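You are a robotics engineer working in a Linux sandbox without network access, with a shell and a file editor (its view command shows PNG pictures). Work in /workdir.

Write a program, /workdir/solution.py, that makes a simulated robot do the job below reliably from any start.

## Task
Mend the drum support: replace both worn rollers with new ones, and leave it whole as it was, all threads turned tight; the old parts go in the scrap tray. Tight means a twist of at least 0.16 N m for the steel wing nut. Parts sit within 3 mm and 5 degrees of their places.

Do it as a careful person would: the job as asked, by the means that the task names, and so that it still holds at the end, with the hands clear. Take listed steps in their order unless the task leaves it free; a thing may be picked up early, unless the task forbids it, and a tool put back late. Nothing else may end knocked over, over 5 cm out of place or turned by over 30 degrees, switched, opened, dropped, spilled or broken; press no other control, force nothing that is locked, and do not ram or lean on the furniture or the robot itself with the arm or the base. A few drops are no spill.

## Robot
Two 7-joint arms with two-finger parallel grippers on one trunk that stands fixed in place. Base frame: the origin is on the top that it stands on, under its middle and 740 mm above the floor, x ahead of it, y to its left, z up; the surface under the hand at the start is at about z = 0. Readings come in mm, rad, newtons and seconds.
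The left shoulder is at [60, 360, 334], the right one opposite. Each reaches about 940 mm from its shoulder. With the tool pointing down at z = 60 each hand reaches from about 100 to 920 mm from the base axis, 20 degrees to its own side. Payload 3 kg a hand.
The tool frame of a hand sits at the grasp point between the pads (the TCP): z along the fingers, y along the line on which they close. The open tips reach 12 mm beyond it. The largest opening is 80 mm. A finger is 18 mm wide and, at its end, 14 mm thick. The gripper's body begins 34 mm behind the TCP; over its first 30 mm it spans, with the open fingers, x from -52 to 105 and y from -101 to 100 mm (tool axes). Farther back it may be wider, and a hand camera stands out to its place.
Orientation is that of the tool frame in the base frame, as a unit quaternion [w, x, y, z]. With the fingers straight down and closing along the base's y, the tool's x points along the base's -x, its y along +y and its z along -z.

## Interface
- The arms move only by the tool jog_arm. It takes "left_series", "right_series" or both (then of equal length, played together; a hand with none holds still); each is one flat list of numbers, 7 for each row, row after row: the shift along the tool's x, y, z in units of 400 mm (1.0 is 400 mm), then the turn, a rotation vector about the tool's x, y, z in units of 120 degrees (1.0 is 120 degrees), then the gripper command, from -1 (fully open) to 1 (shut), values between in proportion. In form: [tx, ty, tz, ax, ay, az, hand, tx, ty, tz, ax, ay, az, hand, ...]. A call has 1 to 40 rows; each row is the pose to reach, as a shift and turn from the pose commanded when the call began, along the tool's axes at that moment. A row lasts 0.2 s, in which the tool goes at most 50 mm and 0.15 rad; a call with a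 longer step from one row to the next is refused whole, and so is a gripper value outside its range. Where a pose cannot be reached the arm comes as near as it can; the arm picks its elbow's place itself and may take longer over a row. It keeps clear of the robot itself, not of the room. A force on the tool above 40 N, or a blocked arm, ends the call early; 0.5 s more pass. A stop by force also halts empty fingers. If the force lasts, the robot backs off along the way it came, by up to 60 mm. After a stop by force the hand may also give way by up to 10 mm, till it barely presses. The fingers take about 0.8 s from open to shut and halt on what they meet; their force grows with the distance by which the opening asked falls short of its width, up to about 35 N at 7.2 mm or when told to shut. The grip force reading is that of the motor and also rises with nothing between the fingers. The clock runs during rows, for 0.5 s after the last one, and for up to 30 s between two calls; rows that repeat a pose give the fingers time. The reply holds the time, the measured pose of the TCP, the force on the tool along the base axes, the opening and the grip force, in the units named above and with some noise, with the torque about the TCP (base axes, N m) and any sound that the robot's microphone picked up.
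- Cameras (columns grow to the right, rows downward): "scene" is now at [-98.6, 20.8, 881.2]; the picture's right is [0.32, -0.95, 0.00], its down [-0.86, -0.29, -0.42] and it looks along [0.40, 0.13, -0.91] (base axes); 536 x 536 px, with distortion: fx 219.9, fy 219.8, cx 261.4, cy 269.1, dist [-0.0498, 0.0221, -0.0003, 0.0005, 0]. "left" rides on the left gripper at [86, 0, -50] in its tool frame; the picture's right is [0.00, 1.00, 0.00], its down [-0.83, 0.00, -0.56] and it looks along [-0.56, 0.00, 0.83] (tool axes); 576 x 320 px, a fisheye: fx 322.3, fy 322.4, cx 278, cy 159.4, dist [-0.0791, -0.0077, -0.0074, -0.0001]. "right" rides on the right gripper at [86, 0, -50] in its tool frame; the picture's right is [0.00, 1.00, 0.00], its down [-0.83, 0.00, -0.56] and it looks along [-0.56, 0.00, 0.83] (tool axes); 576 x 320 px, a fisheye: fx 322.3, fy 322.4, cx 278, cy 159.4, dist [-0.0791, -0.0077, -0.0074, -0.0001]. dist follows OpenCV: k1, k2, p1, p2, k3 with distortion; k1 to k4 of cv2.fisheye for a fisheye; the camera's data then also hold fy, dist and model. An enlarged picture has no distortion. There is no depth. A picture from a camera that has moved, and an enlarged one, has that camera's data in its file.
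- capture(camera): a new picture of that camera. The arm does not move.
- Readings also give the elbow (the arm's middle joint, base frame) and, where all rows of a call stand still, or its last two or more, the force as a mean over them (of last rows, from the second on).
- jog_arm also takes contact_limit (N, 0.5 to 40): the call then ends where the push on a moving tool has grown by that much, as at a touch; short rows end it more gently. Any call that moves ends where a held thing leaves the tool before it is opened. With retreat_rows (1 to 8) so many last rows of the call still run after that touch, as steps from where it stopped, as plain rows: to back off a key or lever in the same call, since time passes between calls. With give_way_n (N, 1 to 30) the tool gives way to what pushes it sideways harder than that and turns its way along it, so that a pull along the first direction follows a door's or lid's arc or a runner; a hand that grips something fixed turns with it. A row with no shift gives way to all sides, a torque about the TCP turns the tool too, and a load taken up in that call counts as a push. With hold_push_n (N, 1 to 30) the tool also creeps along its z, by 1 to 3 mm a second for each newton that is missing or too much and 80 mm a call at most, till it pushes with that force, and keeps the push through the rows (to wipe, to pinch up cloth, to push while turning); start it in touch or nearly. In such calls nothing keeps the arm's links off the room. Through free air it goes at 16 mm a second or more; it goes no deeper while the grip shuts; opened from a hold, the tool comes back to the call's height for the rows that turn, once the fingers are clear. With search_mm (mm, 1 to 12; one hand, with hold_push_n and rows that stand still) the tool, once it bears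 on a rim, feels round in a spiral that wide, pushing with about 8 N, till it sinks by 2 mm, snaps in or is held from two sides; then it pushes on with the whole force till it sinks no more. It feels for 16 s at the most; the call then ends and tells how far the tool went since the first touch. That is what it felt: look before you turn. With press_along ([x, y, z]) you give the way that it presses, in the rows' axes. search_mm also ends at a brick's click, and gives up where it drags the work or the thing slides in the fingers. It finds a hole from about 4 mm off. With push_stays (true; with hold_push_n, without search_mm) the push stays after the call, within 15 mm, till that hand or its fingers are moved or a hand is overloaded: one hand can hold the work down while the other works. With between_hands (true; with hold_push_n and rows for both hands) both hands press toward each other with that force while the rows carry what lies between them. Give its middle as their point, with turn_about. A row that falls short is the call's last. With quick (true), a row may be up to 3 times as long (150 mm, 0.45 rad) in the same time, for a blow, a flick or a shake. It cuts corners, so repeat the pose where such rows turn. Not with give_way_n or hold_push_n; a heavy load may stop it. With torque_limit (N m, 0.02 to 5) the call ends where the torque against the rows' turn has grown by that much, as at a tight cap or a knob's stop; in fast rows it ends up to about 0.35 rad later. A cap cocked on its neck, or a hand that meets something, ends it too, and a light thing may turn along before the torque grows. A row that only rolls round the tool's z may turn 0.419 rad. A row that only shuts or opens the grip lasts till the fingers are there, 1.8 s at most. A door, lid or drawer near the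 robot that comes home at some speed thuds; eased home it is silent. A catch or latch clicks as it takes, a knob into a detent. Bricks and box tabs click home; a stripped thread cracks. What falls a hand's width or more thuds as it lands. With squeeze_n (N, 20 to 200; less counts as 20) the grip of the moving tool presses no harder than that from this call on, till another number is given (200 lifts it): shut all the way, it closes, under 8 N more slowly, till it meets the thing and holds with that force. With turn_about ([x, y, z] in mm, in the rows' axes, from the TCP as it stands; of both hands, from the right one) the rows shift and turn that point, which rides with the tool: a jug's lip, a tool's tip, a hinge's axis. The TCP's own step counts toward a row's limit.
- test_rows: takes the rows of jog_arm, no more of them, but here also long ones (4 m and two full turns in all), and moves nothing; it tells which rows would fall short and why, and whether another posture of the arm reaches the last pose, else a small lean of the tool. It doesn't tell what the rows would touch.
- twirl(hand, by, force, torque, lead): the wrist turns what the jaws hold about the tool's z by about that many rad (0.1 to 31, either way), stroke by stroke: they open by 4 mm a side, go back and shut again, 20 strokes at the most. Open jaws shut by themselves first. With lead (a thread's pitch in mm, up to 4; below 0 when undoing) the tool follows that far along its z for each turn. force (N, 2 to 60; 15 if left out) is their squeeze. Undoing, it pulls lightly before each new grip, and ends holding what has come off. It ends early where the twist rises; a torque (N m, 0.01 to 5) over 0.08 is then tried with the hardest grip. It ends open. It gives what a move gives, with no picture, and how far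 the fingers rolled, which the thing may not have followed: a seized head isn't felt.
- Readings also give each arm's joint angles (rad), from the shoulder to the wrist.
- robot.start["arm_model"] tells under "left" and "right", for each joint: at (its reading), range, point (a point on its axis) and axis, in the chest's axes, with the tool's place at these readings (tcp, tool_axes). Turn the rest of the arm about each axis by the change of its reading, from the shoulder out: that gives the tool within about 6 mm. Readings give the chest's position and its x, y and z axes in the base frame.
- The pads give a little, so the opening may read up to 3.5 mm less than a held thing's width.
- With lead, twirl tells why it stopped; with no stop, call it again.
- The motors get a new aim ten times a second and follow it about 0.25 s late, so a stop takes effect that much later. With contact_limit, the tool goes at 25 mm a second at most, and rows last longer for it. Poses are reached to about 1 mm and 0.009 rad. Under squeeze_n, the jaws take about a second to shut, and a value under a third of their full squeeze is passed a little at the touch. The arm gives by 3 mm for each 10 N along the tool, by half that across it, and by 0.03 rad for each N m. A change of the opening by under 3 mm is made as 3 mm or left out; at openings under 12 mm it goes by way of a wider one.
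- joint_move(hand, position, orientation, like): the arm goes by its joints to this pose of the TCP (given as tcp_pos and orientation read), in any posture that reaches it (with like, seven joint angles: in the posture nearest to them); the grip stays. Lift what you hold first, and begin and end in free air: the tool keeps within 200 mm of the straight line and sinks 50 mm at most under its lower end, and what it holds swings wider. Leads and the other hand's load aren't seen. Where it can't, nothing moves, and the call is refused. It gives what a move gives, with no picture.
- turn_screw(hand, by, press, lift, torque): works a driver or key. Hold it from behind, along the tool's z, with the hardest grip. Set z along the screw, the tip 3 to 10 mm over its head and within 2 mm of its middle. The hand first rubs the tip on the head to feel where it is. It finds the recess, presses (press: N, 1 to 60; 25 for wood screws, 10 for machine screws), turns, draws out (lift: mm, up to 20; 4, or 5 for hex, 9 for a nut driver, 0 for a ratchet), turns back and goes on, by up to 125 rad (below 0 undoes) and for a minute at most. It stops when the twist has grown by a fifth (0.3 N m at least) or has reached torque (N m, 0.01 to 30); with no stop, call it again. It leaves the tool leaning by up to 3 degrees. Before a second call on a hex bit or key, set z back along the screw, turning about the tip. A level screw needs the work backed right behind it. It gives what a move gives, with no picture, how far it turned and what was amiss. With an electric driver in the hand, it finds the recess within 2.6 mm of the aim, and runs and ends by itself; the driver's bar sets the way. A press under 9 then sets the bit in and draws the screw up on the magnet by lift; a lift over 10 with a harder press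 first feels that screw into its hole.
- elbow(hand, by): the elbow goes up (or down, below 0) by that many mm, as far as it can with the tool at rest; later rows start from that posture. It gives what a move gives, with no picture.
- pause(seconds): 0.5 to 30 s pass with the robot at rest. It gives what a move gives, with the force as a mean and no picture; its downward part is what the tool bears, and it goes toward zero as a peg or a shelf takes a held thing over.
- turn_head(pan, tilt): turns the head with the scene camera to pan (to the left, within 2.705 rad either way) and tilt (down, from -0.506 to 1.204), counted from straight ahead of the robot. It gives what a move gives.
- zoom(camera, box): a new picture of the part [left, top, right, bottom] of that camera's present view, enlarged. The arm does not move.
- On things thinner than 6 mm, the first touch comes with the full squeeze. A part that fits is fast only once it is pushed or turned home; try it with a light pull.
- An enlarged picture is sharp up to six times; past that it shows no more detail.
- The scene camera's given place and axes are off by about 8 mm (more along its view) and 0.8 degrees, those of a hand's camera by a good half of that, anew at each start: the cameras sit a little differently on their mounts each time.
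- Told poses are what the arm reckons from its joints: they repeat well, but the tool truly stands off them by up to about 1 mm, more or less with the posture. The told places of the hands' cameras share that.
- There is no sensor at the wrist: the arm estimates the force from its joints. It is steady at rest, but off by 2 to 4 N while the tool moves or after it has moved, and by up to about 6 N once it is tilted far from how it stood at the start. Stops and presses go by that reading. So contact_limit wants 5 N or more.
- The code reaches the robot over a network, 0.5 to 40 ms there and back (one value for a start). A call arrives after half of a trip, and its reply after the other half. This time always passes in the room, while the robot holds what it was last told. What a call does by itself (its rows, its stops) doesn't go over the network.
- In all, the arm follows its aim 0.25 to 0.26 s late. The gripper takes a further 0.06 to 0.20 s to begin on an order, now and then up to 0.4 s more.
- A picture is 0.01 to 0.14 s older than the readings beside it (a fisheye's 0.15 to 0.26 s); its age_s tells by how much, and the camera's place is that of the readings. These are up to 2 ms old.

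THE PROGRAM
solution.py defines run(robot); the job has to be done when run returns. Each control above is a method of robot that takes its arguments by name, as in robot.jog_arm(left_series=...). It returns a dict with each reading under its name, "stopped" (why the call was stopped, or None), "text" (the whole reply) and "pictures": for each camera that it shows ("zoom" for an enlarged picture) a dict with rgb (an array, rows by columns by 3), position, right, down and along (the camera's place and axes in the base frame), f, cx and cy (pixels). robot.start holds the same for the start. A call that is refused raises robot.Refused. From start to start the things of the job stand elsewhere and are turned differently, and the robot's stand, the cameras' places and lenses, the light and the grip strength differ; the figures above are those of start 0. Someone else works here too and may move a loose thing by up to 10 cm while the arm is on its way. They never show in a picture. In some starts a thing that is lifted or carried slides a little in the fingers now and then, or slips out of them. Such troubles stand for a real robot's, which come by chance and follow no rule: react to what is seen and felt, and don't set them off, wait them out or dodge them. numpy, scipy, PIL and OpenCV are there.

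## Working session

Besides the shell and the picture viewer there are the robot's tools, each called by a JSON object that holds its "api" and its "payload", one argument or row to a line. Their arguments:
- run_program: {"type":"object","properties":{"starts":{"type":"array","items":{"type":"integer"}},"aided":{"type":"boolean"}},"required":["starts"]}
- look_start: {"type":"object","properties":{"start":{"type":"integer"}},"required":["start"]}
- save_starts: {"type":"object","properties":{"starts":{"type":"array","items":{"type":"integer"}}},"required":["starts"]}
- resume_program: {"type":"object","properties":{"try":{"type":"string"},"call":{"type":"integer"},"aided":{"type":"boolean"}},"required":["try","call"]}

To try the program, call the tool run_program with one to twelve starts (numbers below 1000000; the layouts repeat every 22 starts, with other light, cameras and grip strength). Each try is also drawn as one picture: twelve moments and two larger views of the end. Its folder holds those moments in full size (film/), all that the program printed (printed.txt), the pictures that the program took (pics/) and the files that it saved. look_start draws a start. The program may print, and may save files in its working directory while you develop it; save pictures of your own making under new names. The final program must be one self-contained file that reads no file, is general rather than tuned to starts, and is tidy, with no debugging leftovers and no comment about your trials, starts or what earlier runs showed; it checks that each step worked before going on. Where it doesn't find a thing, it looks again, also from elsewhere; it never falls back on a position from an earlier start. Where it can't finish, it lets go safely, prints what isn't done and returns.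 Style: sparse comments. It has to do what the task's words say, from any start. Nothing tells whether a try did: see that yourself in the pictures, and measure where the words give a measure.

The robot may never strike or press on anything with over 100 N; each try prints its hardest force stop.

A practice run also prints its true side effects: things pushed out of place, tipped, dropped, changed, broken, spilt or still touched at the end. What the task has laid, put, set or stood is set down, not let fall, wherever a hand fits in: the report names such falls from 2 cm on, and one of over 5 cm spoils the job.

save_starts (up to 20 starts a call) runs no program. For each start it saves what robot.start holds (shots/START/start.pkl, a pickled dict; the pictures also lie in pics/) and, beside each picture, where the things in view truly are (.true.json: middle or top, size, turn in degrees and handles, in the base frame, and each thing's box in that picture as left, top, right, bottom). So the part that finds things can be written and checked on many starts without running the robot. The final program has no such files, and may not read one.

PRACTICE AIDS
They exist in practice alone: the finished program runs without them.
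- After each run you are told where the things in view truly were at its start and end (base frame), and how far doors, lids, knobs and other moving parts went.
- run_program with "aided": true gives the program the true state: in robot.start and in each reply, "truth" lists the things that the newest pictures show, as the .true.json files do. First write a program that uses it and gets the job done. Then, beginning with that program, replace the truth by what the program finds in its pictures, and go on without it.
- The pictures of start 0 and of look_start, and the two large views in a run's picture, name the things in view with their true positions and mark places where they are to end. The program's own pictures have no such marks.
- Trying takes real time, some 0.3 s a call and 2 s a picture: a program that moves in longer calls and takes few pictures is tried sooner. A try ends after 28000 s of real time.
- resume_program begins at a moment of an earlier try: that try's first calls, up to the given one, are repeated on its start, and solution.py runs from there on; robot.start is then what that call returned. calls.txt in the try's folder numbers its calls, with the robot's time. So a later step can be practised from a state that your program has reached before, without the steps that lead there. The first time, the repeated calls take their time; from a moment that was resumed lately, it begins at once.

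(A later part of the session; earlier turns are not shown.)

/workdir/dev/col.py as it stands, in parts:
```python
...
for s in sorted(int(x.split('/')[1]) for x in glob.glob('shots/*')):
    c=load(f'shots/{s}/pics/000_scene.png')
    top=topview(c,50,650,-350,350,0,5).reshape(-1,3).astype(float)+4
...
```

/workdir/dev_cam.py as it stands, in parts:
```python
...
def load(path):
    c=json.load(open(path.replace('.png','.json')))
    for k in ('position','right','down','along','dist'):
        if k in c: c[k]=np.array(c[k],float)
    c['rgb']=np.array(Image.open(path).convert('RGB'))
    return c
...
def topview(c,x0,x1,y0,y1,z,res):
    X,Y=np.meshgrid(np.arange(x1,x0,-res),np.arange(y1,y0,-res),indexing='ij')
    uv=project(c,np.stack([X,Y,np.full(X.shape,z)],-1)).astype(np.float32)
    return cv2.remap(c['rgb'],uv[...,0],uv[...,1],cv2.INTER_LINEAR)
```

View /tmp/m.png

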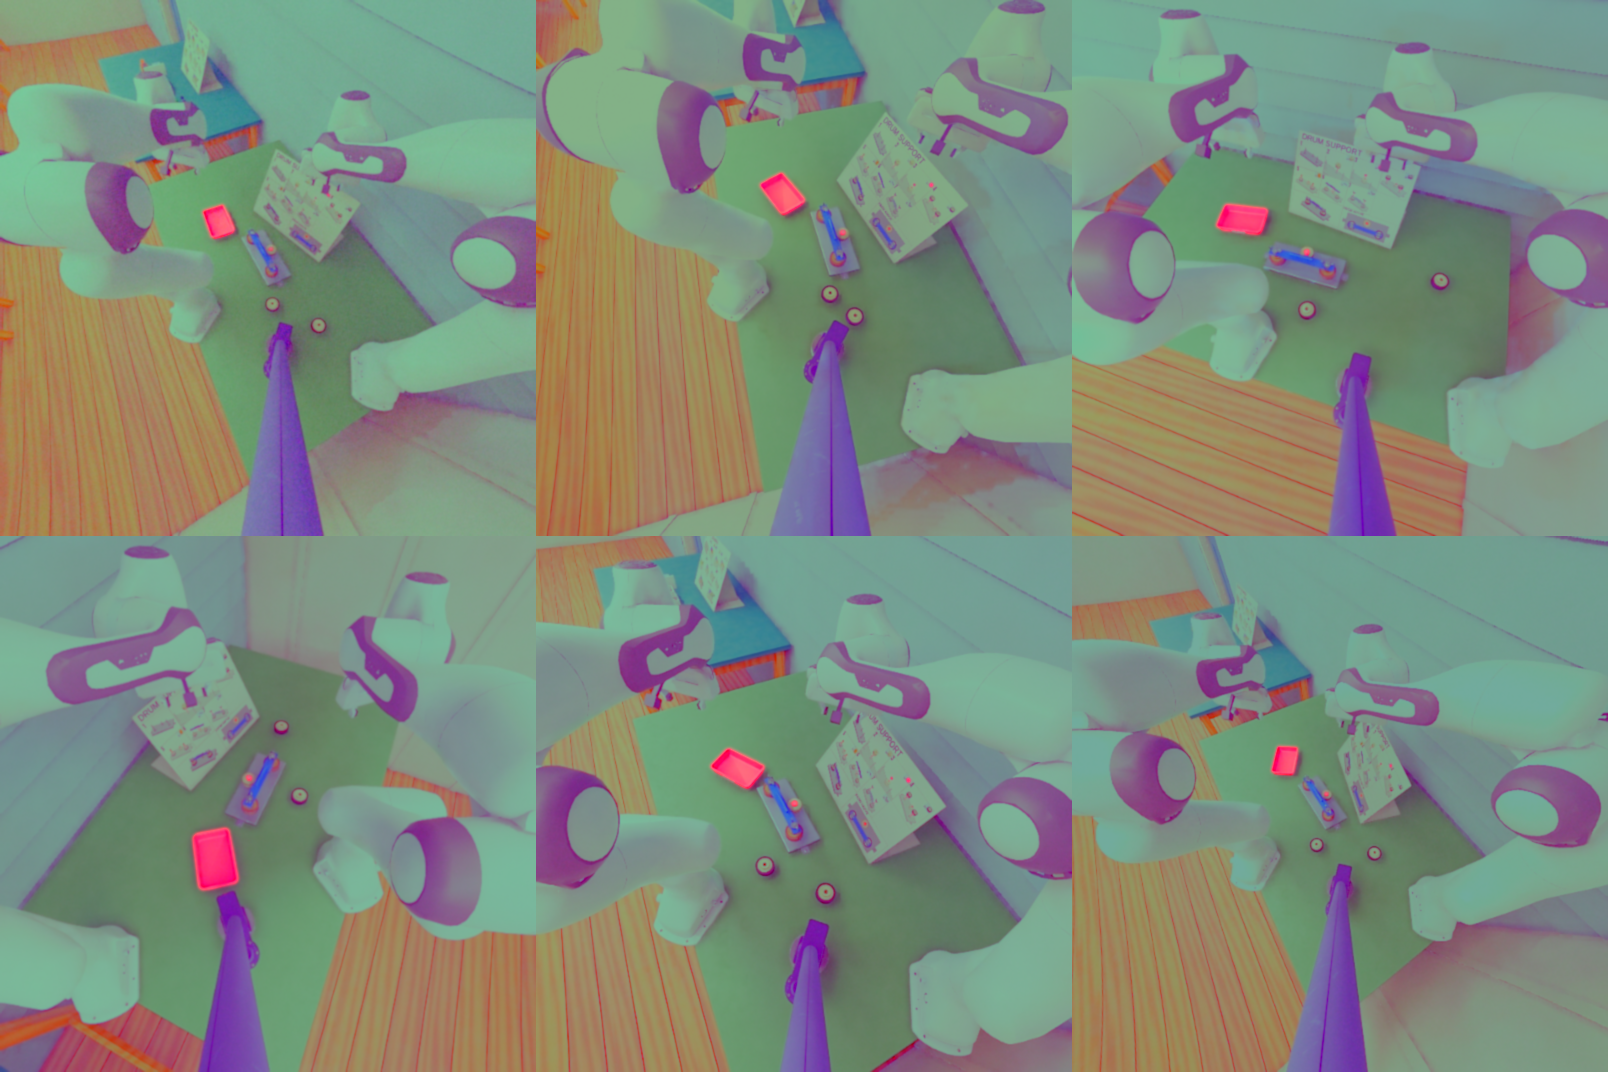

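```bash
cd /workdir; ls; ls dev runs; cat dev/lib0.py; cat dev/kin.py; cat dev_cam.py
```

```text
dev
dev_cam.py
mont.py
pics
runs
shots
solution.py
start0
tools_layouts.py
dev:
col.py
e1.py
e2.py
e3.py
e4.py
e5.py
e6.py
e7.py
e8.py
kin.py
lib0.py

runs:
003_start9
004_start0
005_start0
006_start0
007_start0
008_start0
009_start0
010_start0
011_start0
012_start0
import numpy as np, cv2, math
from scipy.spatial.transform import Rotation as Rot
np.set_printoptions(precision=2,suppress=True,linewidth=200)
def project(c,P):
    d=np.asarray(P,float)-c['position']
    z=d@c['along']; x=d@c['right']; y=d@c['down']
    m=c.get('model')
    if m=='fisheye':
        r=np.hypot(x,y)+1e-9; t=np.arctan2(r,z); k=c['dist']; t2=t*t
        s=t*(1+t2*(k[0]+t2*(k[1]+t2*(k[2]+t2*k[3]))))/r
        a,b=x*s,y*s
    else:
        a,b=x/z,y/z
        if m=='radial':
            k=c['dist']; r2=a*a+b*b; g=1+r2*(k[0]+r2*(k[1]+r2*k[4]))
            a,b=a*g+2*k[2]*a*b+k[3]*(r2+2*a*a), b*g+k[2]*(r2+2*b*b)+2*k[3]*a*b
    return np.stack([c['cx']+c['f']*a,c['cy']+c.get('fy',c['f'])*b],-1)
def down(yaw,pitch=0.0):
    return Rot.from_euler('z',yaw).as_matrix()@Rot.from_euler('y',-pitch).as_matrix()@np.diag([-1.,1,-1])
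class Arm:
    def __init__(s,robot,name):
        s.robot=robot; s.name=name; s.read(robot.start); s.grip=-1.0 if s.width>78 else 1.0
        s.sync()
    def sync(s):
        s.cp=s.p.copy(); s.cR=s.R.copy(); 
        s.yaw=math.atan2(-s.R[1,0],-s.R[0,0])
        ref=(-s.q[0]+s.q[6]) if s.name=='left' else (s.q[0]-s.q[6])
        s.yaw=ref+(s.yaw-ref+math.pi)%(2*math.pi)-math.pi
        s.pitch=math.asin(np.clip(-s.R[2,0],-1,1))
    def read(s,r):
        n=s.name; s.r=r
        s.p=np.array(r[n+'_tcp_pos'],float); q=r[n+'_orientation']
        s.R=Rot.from_quat([q[1],q[2],q[3],q[0]]).as_matrix()
        s.f=np.array(r[n+'_force']); s.t=np.array(r[n+'_wrist_torque']); s.width=r[n+'_gripper_width']; s.q=np.array(r[n+'_joint angles']); s.gf=r[n+'_grip_force']
        return r
    def show(s,tag=''):
        e=Rot.from_matrix(s.R@np.diag([-1.,1,-1])).as_euler('ZYX',degrees=True)
        keys=('clock','left','right','chest','head')
        ex=' | '.join(l for l in s.r['text'].split('\n') if not l.startswith(keys))
        print(f"{tag}: t={s.r['clock']} p={s.p} e={s.p-s.cp} ypr={e.round(1)} f={s.f} tq={s.t} w={s.width} gf={s.gf} {(s.r['stopped'] or '')[:70]} {ex[:0 if s.r['stopped'] else 200]}")
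    def rows(s,poses,**kw):
        out=[]
        for p,y,pit,g in poses:
            R=down(y,pit)
            out+=list(s.cR.T@(p-s.cp)/400)+list(Rot.from_matrix(s.cR.T@R).as_rotvec()/(2*math.pi/3))+[g]
        r=s.read(s.robot.jog_arm(**{s.name+'_series':[float(x) for x in out]},**kw))
        if 'out of reach' in r['text']: s.show('SHORT'); raise SystemError('short')
        if r['stopped'] or 'hold_push_n' in kw or 'give_way_n' in kw: s.sync()
        else: s.cp=np.array(p,float); s.cR=R; s.yaw=y; s.pitch=pit
        return r
    def go(s,p=None,yaw=None,pitch=0.0,width=None,step=35,turn=0.13,hold=0,**kw):
        p=s.cp.copy() if p is None else np.array(p,float); yaw=s.yaw if yaw is None else yaw
        if width is not None: s.grip=float(np.clip(1-width/40,-1,1))
        while True:
            y0=s.yaw; p0=s.cp; pit0=s.pitch
            fr=min(1,3.1/max(abs(yaw-y0),1e-6))
            n=max(1,int(np.ceil(max(np.linalg.norm(p-p0)/step,math.hypot(yaw-y0,pitch-pit0)/turn)*fr)))
            if n>36: fr*=36/n; n=36
            poses=[(p0+(p-p0)*k,y0+(yaw-y0)*k,pit0+(pitch-pit0)*k,s.grip) for k in np.arange(1,n+1)/n*fr]
            r=s.rows(poses+[poses[-1]]*hold,**kw)
            if fr>=1 or r['stopped']: return r
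    def zoom(s,P,half,pic=None):
        c=pic or s.robot.capture(camera=s.name)['pictures'][s.name]
        u,v=project(c,P); hh=min(half,20)
        u=np.clip(u,half,575-half); v=np.clip(v,hh,319-hh)
        r=s.robot.zoom(camera=s.name,box=[int(u-half),int(v-hh),int(u+half),int(v+hh)])
        s.tr=r.get('truth')
        return r['pictures']['zoom']
rad=math.radians
def tr(arm,name):
    t=arm.robot.capture(camera=arm.name).get('truth') or []
    print('   truth',[(x['centre'],x['yaw'],x['tilt']) for x in t if x['name']==name])
def things(r,name):
    return [np.array(t['centre']) for t in r['truth'] if t['name']==name]
Z=np.array([0,0,1.])
def near(arm,name,P,d=60):
    t=arm.robot.capture(camera=arm.name).get('truth') or []
    return [(x['centre'],x['yaw'],x['tilt']) for x in t if x['name']==name and np.linalg.norm(np.array(x['centre'][:2])-P[:2])<d]
A=np.array([279.4,116.4,0]); B=np.array([406.6,243.6,0]); U=(B-A)/180; N=np.array([U[1],-U[0],0]); M=(A+B)/2
def setdown(L,P,z,yaw,w):
    L.go(P+L.cp[2]*Z,yaw); L.go(P+(z+8)*Z); L.go(P+(z-3)*Z,step=2,contact_limit=5); L.show('set'); L.go(width=w); L.go(P+150*Z)
import numpy as np, pickle
from scipy.spatial.transform import Rotation as Rot
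from scipy.optimize import least_squares
st=pickle.load(open('/workdir/shots/0/start.pkl','rb'))
def rotm(a,t):
    K=np.array([[0,-a[2],a[1]],[a[2],0,-a[0]],[-a[1],a[0],0]]); return np.eye(3)+np.sin(t)*K+(1-np.cos(t))*K@K
class Kin:
    def __init__(s,m,chest):
        s.at=np.array(m['at']); s.rng=np.array(m['range']); s.pt=np.array(m['point'])+chest; s.ax=np.array(m['axis']); s.ax/=np.linalg.norm(s.ax,axis=1)[:,None]
        s.tcp=np.array(m['tcp'])+chest; s.R=np.array(m['tool_axes']).T
    def fk(s,q):
        R=np.eye(3); t=np.zeros(3); P=[];Ax=[]
        for i in range(7):
            P.append(R@s.pt[i]+t); Ax.append(R@s.ax[i])
            Q=rotm(s.ax[i],q[i]-s.at[i]); t=t+R@(s.pt[i]-Q@s.pt[i]); R=R@Q
        return R@s.tcp+t,R@s.R,np.array(P),np.array(Ax)
    def ik(s,p,R,q0,margin=0.0):
        def f(q):
            a,b,_,_=s.fk(q); return np.r_[a-p,300*Rot.from_matrix(b@R.T).as_rotvec(),0.3*(q-q0)]
        r=least_squares(f,np.clip(q0,s.rng[:,0]+margin+1e-3,s.rng[:,1]-margin-1e-3),bounds=(s.rng[:,0]+margin,s.rng[:,1]-margin))
        return r.x,np.linalg.norm(r.fun[:6])
def down(yaw,pitch=0.0):
    return Rot.from_euler('z',yaw).as_matrix()@Rot.from_euler('y',-pitch).as_matrix()@np.diag([-1.,1,-1])
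K={h:Kin(st['arm_model'][h],np.array(st['chest position'])) for h in ('left','right')}
if __name__=='__main__':
    np.set_printoptions(precision=2,suppress=True,linewidth=200)
    k=K['left']; print(k.fk(np.array([0.28,-0.22,0.66,2.94,0.35,0.39,-0.18]))[0]); print(k.fk(np.zeros(7)))
    for z in (15,60,100,135,180,250,330):
        for r in (150,200,230,255,280,300,330,700,750,800,850):
            q,e=k.ik(np.array([60+r,360,z]),down(0),np.array([0,-.3,0,2.7,0,.6,0.]) if r<500 else np.array([0,.8,0,1.2,0,1.,0]))
            q2,e2=k.ik(np.array([60+r,360,z]),down(0),np.array([-.6,-.3,1,2.9,.8,.6,0.])) if r<500 else (q,e)
            print(z,r,'%.0f %.0f'%(e,e2),q2 if e2<1 else '',end=' | ')
        print()
import numpy as np, cv2, json, pickle
from PIL import Image
def load(path):
    c=json.load(open(path.replace('.png','.json')))
    for k in ('position','right','down','along','dist'):
        if k in c: c[k]=np.array(c[k],float)
    c['rgb']=np.array(Image.open(path).convert('RGB'))
    return c
def project(c,P):
    d=np.asarray(P,float)-c['position']
    z=d@c['along']; x=d@c['right']; y=d@c['down']
    m=c.get('model')
    if m=='fisheye':
        r=np.hypot(x,y)+1e-9; t=np.arctan2(r,z); k=c['dist']; t2=t*t
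        s=t*(1+t2*(k[0]+t2*(k[1]+t2*(k[2]+t2*k[3]))))/r
        a,b=x*s,y*s
    else:
        a,b=x/z,y/z
        if m=='radial':
            k=c['dist']; r2=a*a+b*b; g=1+r2*(k[0]+r2*(k[1]+r2*k[4]))
            a,b=a*g+2*k[2]*a*b+k[3]*(r2+2*a*a), b*g+k[2]*(r2+2*b*b)+2*k[3]*a*b
    return np.stack([c['cx']+c['f']*a,c['cy']+c.get('fy',c['f'])*b],-1)
def topview(c,x0,x1,y0,y1,z,res):
    X,Y=np.meshgrid(np.arange(x1,x0,-res),np.arange(y1,y0,-res),indexing='ij')
    uv=project(c,np.stack([X,Y,np.full(X.shape,z)],-1)).astype(np.float32)
    return cv2.remap(c['rgb'],uv[...,0],uv[...,1],cv2.INTER_LINEAR)
```

```bash
cd /workdir; for f in dev/e5.py dev/e6.py dev/e7.py dev/e8.py; do echo "== $f"; cat $f; done; cat shots/0/pics/000_scene.true.json | head -c 3500
```

```text
== dev/e5.py
def run(robot):
    L=Arm(robot,'left'); R=Arm(robot,'right')
    R.go([400,-270,400])
    y0=-135+22.5; z=95.5
    for P,Q in ((A,np.array([290,-30,0])),(B,np.array([250,-70,0]))):
        L.go(P+150*Z,rad(y0),width=56); L.go(P+z*Z,step=15); L.go(width=0)
        for k in range(30):
            r=L.go(yaw=rad(y0+180),turn=.4)
            if k>=10:
                n0=near(L,'steel wing nut',L.p)
                z0=L.p[2]; p=L.cp.copy(); L.go(p+3*Z,hold=2); print(k,n0,'pull',round(z0,1),round(L.p[2]-z0,1),L.f[2],near(L,'steel wing nut',L.p))
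                if L.f[2]>-3.5: break
                L.go(p)
            L.go(width=56); L.go(L.cp+.75*Z); L.go(yaw=rad(y0),turn=.4); L.go(width=0)
        L.go(L.cp+25*Z); print(near(L,'steel wing nut',L.p),L.p)
        setdown(L,Q,14.5,rad(-45),40); print(near(L,'steel wing nut',L.p))
    L.go(A+135*Z,rad(-45)); L.zoom(A+85*Z,60)
    L.go(M+135*Z,rad(-45)); L.zoom(M+85*Z,150)
    L.go(M+135*Z,rad(-135),width=30); L.go(M+95*Z,step=15); L.go(width=0); L.show('bar')
    L.go(M+135*Z,step=8); L.show('bar up'); print(near(L,'tie bar',L.p)); L.zoom(L.p,170)
    setdown(L,M+N*100-U*30,19,rad(-135),30); print(near(L,'tie bar',L.p))
    L.go(A+135*Z,rad(-45),width=45); L.zoom(A+70*Z,100)
    for P,Q in ((A,np.array([330,-80,0])),(B,np.array([290,-120,0]))):
        L.go(P+135*Z,rad(-45),width=45); L.go(P+73*Z,step=15); L.show('at sleeve'); L.go(width=0); L.show('sleeve')
        L.go(P+135*Z,step=8); print(near(L,'spacer sleeve',L.p)); L.zoom(L.p,90)
        setdown(L,Q,15,rad(-45),45); print(near(L,'spacer sleeve',L.p))
    L.go(A+135*Z,rad(-45),width=80); L.zoom(A+60*Z,120)
    L.go(A+80*Z); L.go(A+55*Z,step=1.5,contact_limit=6); L.show('palm'); L.zoom(A+60*Z,200)
    L.go(A+135*Z)
    L.go(A+135*Z,rad(-135)); L.go(A+80*Z); L.go(A+55*Z,step=1.5,contact_limit=6); L.show('palm'); L.go(A+135*Z)
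== dev/e6.py
def test(L,pts):
    out=[]
    for p,y,pit in pts:
        out+=list(L.cR.T@(np.array(p)-L.cp)/400)+list(Rot.from_matrix(L.cR.T@down(y,pit)).as_rotvec()/(2*math.pi/3))+[-1]
    r=L.robot.test_rows(**{L.name+'_series':[float(x) for x in out]})
    return r
def run(robot):
    L=Arm(robot,'left'); R=Arm(robot,'right')
    r=test(L,[([315,360,150],0,0),([315,360,95],0,0),([315,360,60],0,0)]); print({k:v for k,v in r.items() if k!='pictures'})
    r=test(L,[([400,360,150],0,0)]); print(r['text'])
    r=test(L,[([400,360,150],0,0),([240,230,150],0,0),([240,230,15],0,0)]); print(r['text'])
    r=test(R,[([200,200,200],0,0),([171,253,100],0,0),([171,253,20],0,0)]); print(r['text'])
    r=test(R,[([200,0,200],0,0),([90,-61,100],0,0),([90,-61,20],0,0)]); print(r['text'])
    L.go([400,360,150]); L.show('a'); print(L.q)
    L.go([315,360,150]); L.show('b'); print(L.q, L.r['text'])
    L.go([400,360,150]); L.show('c'); print(L.q)
== dev/e7.py
def run(robot):
    L=Arm(robot,'left'); R=Arm(robot,'right')
    L.go(B+150*Z,rad(-45),width=0); L.go(B+150*Z,rad(-45),width=80)
    Rm=down(rad(-45))
    for x,y in ((-14,0),(-20,0),(-26,0),(-32,0),(-38,0),(-44,0),(-50,0),(-56,0),(20,0),(30,0),(45,0)):
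        P=B-Rm@[x,y,0]
        L.go(P+125*Z); L.go(P+70*Z); L.go(P+32*Z,step=2,contact_limit=6); print(x,y,'behind',round(96.7-L.p[2],1),bool(L.r['stopped']))
        L.go(P+125*Z)
    yaw=rad(-45); pit=rad(-40)
    h=np.array([math.cos(yaw),math.sin(yaw),0])
    L.go(A+150*Z,yaw,pit)
    L.zoom(A+58*Z,120)
    L.go(A+2*h+75*Z,yaw,pit); L.go(A+2*h+45*Z,yaw,pit,step=1.5,contact_limit=6); L.show('palm')
    L.go(L.cp+2*Z,yaw,pit); L.go(pitch=pit,width=0); L.show('shut'); L.zoom(A+58*Z,200)
    L.go(L.cp+85*Z,yaw,pit,step=8); L.show('up'); print(near(L,'worn roller',L.p)); L.zoom(L.p,200)
== dev/e8.py
def run(robot):
    L=Arm(robot,'left'); R=Arm(robot,'right')
    def pick(P,z,yaw,w):
        L.go(P+140*Z,yaw,width=w); L.go(P+(z+15)*Z); L.go(P+z*Z,step=8); L.go(width=0); L.go(P+140*Z)
    def tryin(P,ztop,zend,offs,name):
        for o in offs:
            Q=P+o
            L.go(Q+(ztop+12)*Z); L.go(Q+(ztop+4)*Z,step=4); L.go(Q+(zend-3)*Z,step=3,contact_limit=7)
            print(name,'off',o[:2],'z',L.p[2],'e',(L.p-P)[:2],'f',L.f,near(L,name,L.p))
            if o is not offs[-1]: L.go(L.cp*[1,1,0]+(ztop+12)*Z,step=6)
    pick(np.array([330.2,-80.4,0]),15,rad(-45),45)
    tryin(A,112,73,[3.5*N,2.5*U,1.5*N,0*U],'spacer sleeve'); L.go(width=45); L.go(A+140*Z)
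    pick(np.array([289.5,-120,0]),15,rad(-45),45)
    tryin(B,112,73,[0*U],'spacer sleeve'); L.go(width=45); L.go(B+140*Z)
    pick(np.array([392.4,88.4,0]),19.5,rad(-135),30)
    tryin(M,116.5,95.5,[3.5*N,2.5*U,1.5*N,0*U],'tie bar'); L.go(width=30); L.go(M+140*Z)
    for P,Q,offs in ((A,np.array([290.8,-30.1,0]),[2*N,1.5*U,1*N,0*U]),(B,np.array([249.7,-70.3,0]),[0*U])):
        pick(Q,14.5,rad(-45),45); y1=rad(67.5 if P is A else 20)
        L.go(P+140*Z,y1)
        tryin(P,111.5,100,offs,'steel wing nut')
        z=L.cp[2]
        for k in range(15):
            z-=.75
            L.go(P+z*Z); L.go(yaw=y1-math.pi,turn=.4 if k<10 else .14,torque_limit=0.5); st=L.r['stopped']
            if k<3 or k>9: print(k,'z',L.p[2],'fz',L.f[2],'tz',L.t[2],'yaw',round(math.degrees(L.yaw)),'w',L.width,near(L,'steel wing nut',L.p),(st or '')[:90])
            if st: break
            L.go(width=56); L.go(yaw=y1,turn=.4); L.go(width=0)
        L.go(width=56); L.go(P+140*Z)
{"time_s": 0.0, "things": [{"name": "new roller", "centre": [149.0, 72.0, 15.0], "size": [58.0, 58.0, 30.0], "yaw": -81.0, "tilt": 0, "foot_top_z": [0.0, 30.0], "box": [265, 297, 280, 312]}, {"name": "spacer sleeve", "centre": [407.0, 244.0, 67.0], "size": [21.0, 21.0, 18.0], "yaw": -135.0, "tilt": 0, "foot_top_z": [58.0, 76.0]}, {"name": "new roller", "centre": [124.0, -123.0, 15.0], "size": [58.0, 58.0, 30.0], "yaw": -153.0, "tilt": 0, "foot_top_z": [0.0, 30.0], "box": [311, 317, 326, 333]}, {"name": "spacer sleeve", "centre": [279.0, 117.0, 67.0], "size": [21.0, 21.0, 18.0], "yaw": -135.0, "tilt": 0, "foot_top_z": [58.0, 76.0]}, {"name": "tie bar", "centre": [343.0, 180.0, 86.0], "size": [224.0, 28.0, 20.0], "yaw": -135.0, "tilt": 0, "foot_top_z": [76.0, 96.0], "box": [247, 229, 277, 273]}, {"name": "idler pulley",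 "centre": [375.0, 148.0, 37.0], "size": [44.0, 44.0, 22.0], "yaw": -135.0, "tilt": 0, "foot_top_z": [26.0, 48.0], "box": [266, 245, 276, 256]}, {"name": "steel wing nut", "centre": [407.0, 244.0, 92.0], "size": [43.0, 22.0, 22.0], "yaw": -135.0, "tilt": 0, "foot_top_z": [81.0, 103.0], "box": [250, 227, 255, 236]}, {"name": "steel wing nut", "centre": [279.0, 117.0, 92.0], "size": [43.0, 22.0, 22.0], "yaw": -135.0, "tilt": 0, "foot_top_z": [81.0, 103.0], "box": [269, 261, 275, 270]}, {"name": "pulley clip", "centre": [375.0, 148.0, 52.0], "size": [22.0, 22.0, 8.0], "yaw": -135.0, "tilt": 0, "foot_top_z": [48.0, 56.0]}, {"name": "worn roller", "centre": [407.0, 244.0, 43.0], "size": [58.0, 58.0, 30.0], "yaw": -135.0, "tilt": 0, "foot_top_z": [28.0, 58.0], "box": [246, 232, 259, 245]}, {"name": "worn roller", "centre": [279.0, 117.0, 43.0], "size": [58.0, 58.0, 30.0], "yaw": -135.0, "tilt": 0, "foot_top_z": [28.0, 58.0], "box": [265, 264, 278, 278]}, {"name": "drum scrap", "top": [457.0, 442.0, 4.0], "size": [156.0, 96.0], "yaw": -140.0}, {"name": "drum support leaflet", "centre": [583.0, 77.0, 133.0], "size": [420.0, 193.0, 265.0], "yaw": -117.0, "tilt": 0, "foot_top_z": [0.0, 265.0], "box": [254, 149, 361, 262]}, {"name": "scrap tray", "centre": [457.0, 442.0, 18.0], "size": [170.0, 110.0, 35.0], "yaw": -140.0, "tilt": 0, "foot_top_z": [0.0, 35.0], "box": [201, 204, 234, 240]}]}
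```

View /workdir/start0/pics/000_scene.png

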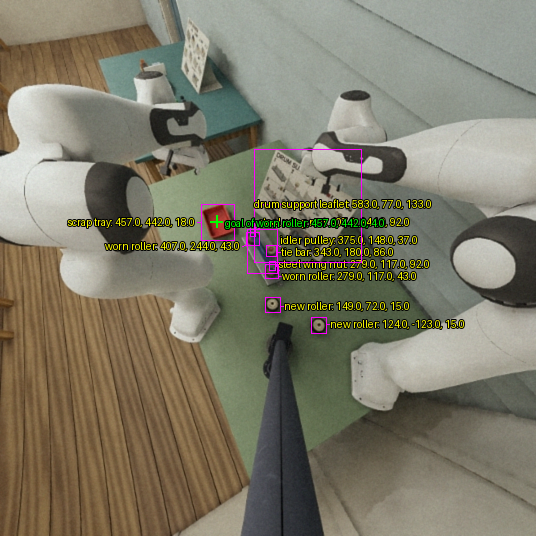

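```bash
cd /workdir; cat > dev/tv.py <<'EOF'
import sys; sys.path.insert(0,'/workdir')
from dev_cam import *
ims=[]
for s in map(int,sys.argv[2:]):
    c=load(f'shots/{s}/pics/000_scene.png')
    t=topview(c,-200,900,-800,800,0,3.0)
    cv2.putText(t,str(s),(5,20),0,0.7,(255,255,0),2)
    ims.append(t)
while len(ims)%3: ims.append(ims[0]*0)
Image.fromarray(np.vstack([np.hstack(ims[i:i+3]) for i in range(0,len(ims),3)])).save(sys.argv[1])
EOF
python dev/tv.py pics/tv1.png 0 1 2 3 4 5 6 7 8 9 10 11; python dev/tv.py pics/tv2.png 12 13 14 15 16 17 18 19 20 21 22 34; cat tools_layouts.py; python tools_layouts.py | head -60
```

```text
import json,pickle,numpy as np
for s in range(22):
    t=json.load(open(f'shots/{s}/pics/000_scene.true.json'))['things']
    d=pickle.load(open(f'shots/{s}/start.pkl','rb'))
    print('---',s,'L',d['left_tcp_pos'],'R',d['right_tcp_pos'],'head',d['head pan, tilt'],'chest',d['chest position'],'cam',d['pictures']['scene']['position'], d['pictures']['scene']['rgb'].shape, d['pictures']['scene']['f'],d['pictures']['left']['f'])
    for x in sorted(t,key=lambda x:x['name']):
        print('   ',x['name'],x.get('centre',x.get('top')),x['size'],x['yaw'],x.get('foot_top_z'))
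--- 0 L [445.2, 502.8, 326.9] R [537.6, 3.8, 309.6] head [0.328, 1.138] chest [0.0, 0.1, 334.0] cam [-98.6  20.8 881.2] (536, 536, 3) 219.9 322.3
    drum scrap [457.0, 442.0, 4.0] [156.0, 96.0] -140.0 None
    drum support leaflet [583.0, 77.0, 133.0] [420.0, 193.0, 265.0] -117.0 [0.0, 265.0]
    idler pulley [375.0, 148.0, 37.0] [44.0, 44.0, 22.0] -135.0 [26.0, 48.0]
    new roller [149.0, 72.0, 15.0] [58.0, 58.0, 30.0] -81.0 [0.0, 30.0]
    new roller [124.0, -123.0, 15.0] [58.0, 58.0, 30.0] -153.0 [0.0, 30.0]
    pulley clip [375.0, 148.0, 52.0] [22.0, 22.0, 8.0] -135.0 [48.0, 56.0]
    scrap tray [457.0, 442.0, 18.0] [170.0, 110.0, 35.0] -140.0 [0.0, 35.0]
    spacer sleeve [407.0, 244.0, 67.0] [21.0, 21.0, 18.0] -135.0 [58.0, 76.0]
    spacer sleeve [279.0, 117.0, 67.0] [21.0, 21.0, 18.0] -135.0 [58.0, 76.0]
    steel wing nut [407.0, 244.0, 92.0] [43.0, 22.0, 22.0] -135.0 [81.0, 103.0]
    steel wing nut [279.0, 117.0, 92.0] [43.0, 22.0, 22.0] -135.0 [81.0, 103.0]
    tie bar [343.0, 180.0, 86.0] [224.0, 28.0, 20.0] -135.0 [76.0, 96.0]
    worn roller [407.0, 244.0, 43.0] [58.0, 58.0, 30.0] -135.0 [28.0, 58.0]
    worn roller [279.0, 117.0, 43.0] [58.0, 58.0, 30.0] -135.0 [28.0, 58.0]
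--- 1 L [446.7, 502.5, 324.8] R [556.8, 63.0, 329.3] head [0.183, 1.068] chest [-0.0, -0.0, 334.1] cam [-90.9  12.8 886. ] (536, 536, 3) 274.7 322.3
    drum scrap [654.0, 355.0, 4.0] [156.0, 96.0] -140.0 None
    drum support leaflet [570.0, 6.0, 133.0] [420.0, 193.0, 265.0] -138.0 [0.0, 265.0]
    idler pulley [375.0, 148.0, 37.0] [44.0, 44.0, 22.0] -135.0 [26.0, 48.0]
    new roller [268.0, 304.0, 15.0] [58.0, 58.0, 30.0] -107.0 [0.0, 30.0]
    new roller [254.0, -62.0, 15.0] [58.0, 58.0, 30.0] -57.0 [0.0, 30.0]
    pulley clip [375.0, 148.0, 52.0] [22.0, 22.0, 8.0] -135.0 [48.0, 56.0]
    scrap tray [654.0, 355.0, 18.0] [170.0, 110.0, 35.0] -140.0 [0.0, 35.0]
    spacer sleeve [407.0, 244.0, 67.0] [21.0, 21.0, 18.0] -135.0 [58.0, 76.0]
    spacer sleeve [279.0, 117.0, 67.0] [21.0, 21.0, 18.0] -135.0 [58.0, 76.0]
    steel wing nut [407.0, 244.0, 92.0] [43.0, 22.0, 22.0] -135.0 [81.0, 103.0]
    steel wing nut [279.0, 117.0, 92.0] [43.0, 22.0, 22.0] -135.0 [81.0, 103.0]
    tie bar [343.0, 180.0, 86.0] [224.0, 28.0, 20.0] -135.0 [76.0, 96.0]
    worn roller [407.0, 244.0, 43.0] [58.0, 58.0, 30.0] -135.0 [28.0, 58.0]
    worn roller [279.0, 117.0, 43.0] [58.0, 58.0, 30.0] -135.0 [28.0, 58.0]
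--- 2 L [506.8, 470.5, 302.3] R [622.9, -30.2, 325.2] head [0.279, 1.091] chest [0.1, -0.2, 334.1] cam [-94.1  18.9 884.3] (536, 536, 3) 231.5 322.3
    drum scrap [557.0, 375.0, 4.0] [156.0, 96.0] -122.0 None
    drum support leaflet [586.0, 54.0, 133.0] [420.0, 193.0, 265.0] -134.0 [0.0, 265.0]
    idler pulley [375.0, 148.0, 37.0] [44.0, 44.0, 22.0] -135.0 [26.0, 48.0]
    new roller [284.0, -68.0, 15.0] [58.0, 58.0, 30.0] 16.0 [0.0, 30.0]
    new roller [156.0, -51.0, 15.0] [58.0, 58.0, 30.0] 126.0 [0.0, 30.0]
    pulley clip [375.0, 148.0, 52.0] [22.0, 22.0, 8.0] -135.0 [48.0, 56.0]
    scrap tray [557.0, 375.0, 18.0] [170.0, 110.0, 35.0] -122.0 [0.0, 35.0]
    spacer sleeve [407.0, 244.0, 67.0] [21.0, 21.0, 18.0] -135.0 [58.0, 76.0]
    spacer sleeve [279.0, 117.0, 67.0] [21.0, 21.0, 18.0] -135.0 [58.0, 76.0]
    steel wing nut [407.0, 244.0, 92.0] [43.0, 22.0, 22.0] -135.0 [81.0, 103.0]
    steel wing nut [279.0, 117.0, 92.0] [43.0, 22.0, 22.0] -135.0 [81.0, 103.0]
    tie bar [343.0, 180.0, 86.0] [224.0, 28.0, 20.0] -135.0 [76.0, 96.0]
    worn roller [407.0, 244.0, 43.0] [58.0, 58.0, 30.0] -135.0 [28.0, 58.0]
    worn roller [279.0, 117.0, 43.0] [58.0, 58.0, 30.0] -135.0 [28.0, 58.0]
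--- 3 L [406.0, 513.4, 388.6] R [579.0, 24.3, 320.6] head [0.178, 1.04] chest [0.1, -0.1, 333.9] cam [-88.7  12.8 887.9] (536, 536, 3) 262.0 322.3
    drum scrap [593.0, 438.0, 4.0] [156.0, 96.0] -139.0 None
    drum support leaflet [591.0, -35.0, 133.0] [420.0, 193.0, 265.0] -135.0 [0.0, 265.0]
    idler pulley [375.0, 148.0, 37.0] [44.0, 44.0, 22.0] -135.0 [26.0, 48.0]
    new roller [438.0, 52.0, 15.0] [58.0, 58.0, 30.0] -83.0 [0.0, 30.0]
    new roller [231.0, -90.0, 15.0] [58.0, 58.0, 30.0] -159.0 [0.0, 30.0]
    pulley clip [375.0, 148.0, 52.0] [22.0, 22.0, 8.0] -135.0 [48.0, 56.0]
    scrap tray [593.0, 438.0, 18.0] [170.0, 110.0, 35.0] -139.0 [0.0, 35.0]
    spacer sleeve [407.0, 244.0, 67.0] [21.0, 21.0, 18.0] -135.0 [58.0, 76.0]
    spacer sleeve [279.0, 117.0, 67.0] [21.0, 21.0, 18.0] -135.0 [58.0, 76.0]
    steel wing nut [407.0, 244.0, 92.0] [43.0, 22.0, 22.0] -135.0 [81.0, 103.0]
    steel wing nut [279.0, 117.0, 92.0] [43.0, 22.0, 22.0] -135.0 [81.0, 103.0]
    tie bar [343.0, 180.0, 86.0] [224.0, 28.0, 20.0] -135.0 [76.0, 96.0]
    worn roller [407.0, 244.0, 43.0] [58.0, 58.0, 30.0] -135.0 [28.0, 58.0]
    worn roller [279.0, 117.0, 43.0] [58.0, 58.0, 30.0] -135.0 [28.0, 58.0]Traceback (most recent call last):
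  File "/workdir/tools_layouts.py", line 7, in <module>
    print('   ',x['name'],x.get('centre',x.get('top')),x['size'],x['yaw'],x.get('foot_top_z'))
    ~~~~~^^^^^^^^^^^^^^^^^^^^^^^^^^^^^^^^^^^^^^^^^^^^^^^^^^^^^^^^^^^^^^^^^^^^^^^^^^^^^^^^^^^^^
BrokenPipeError: [Errno 32] Broken pipe
```

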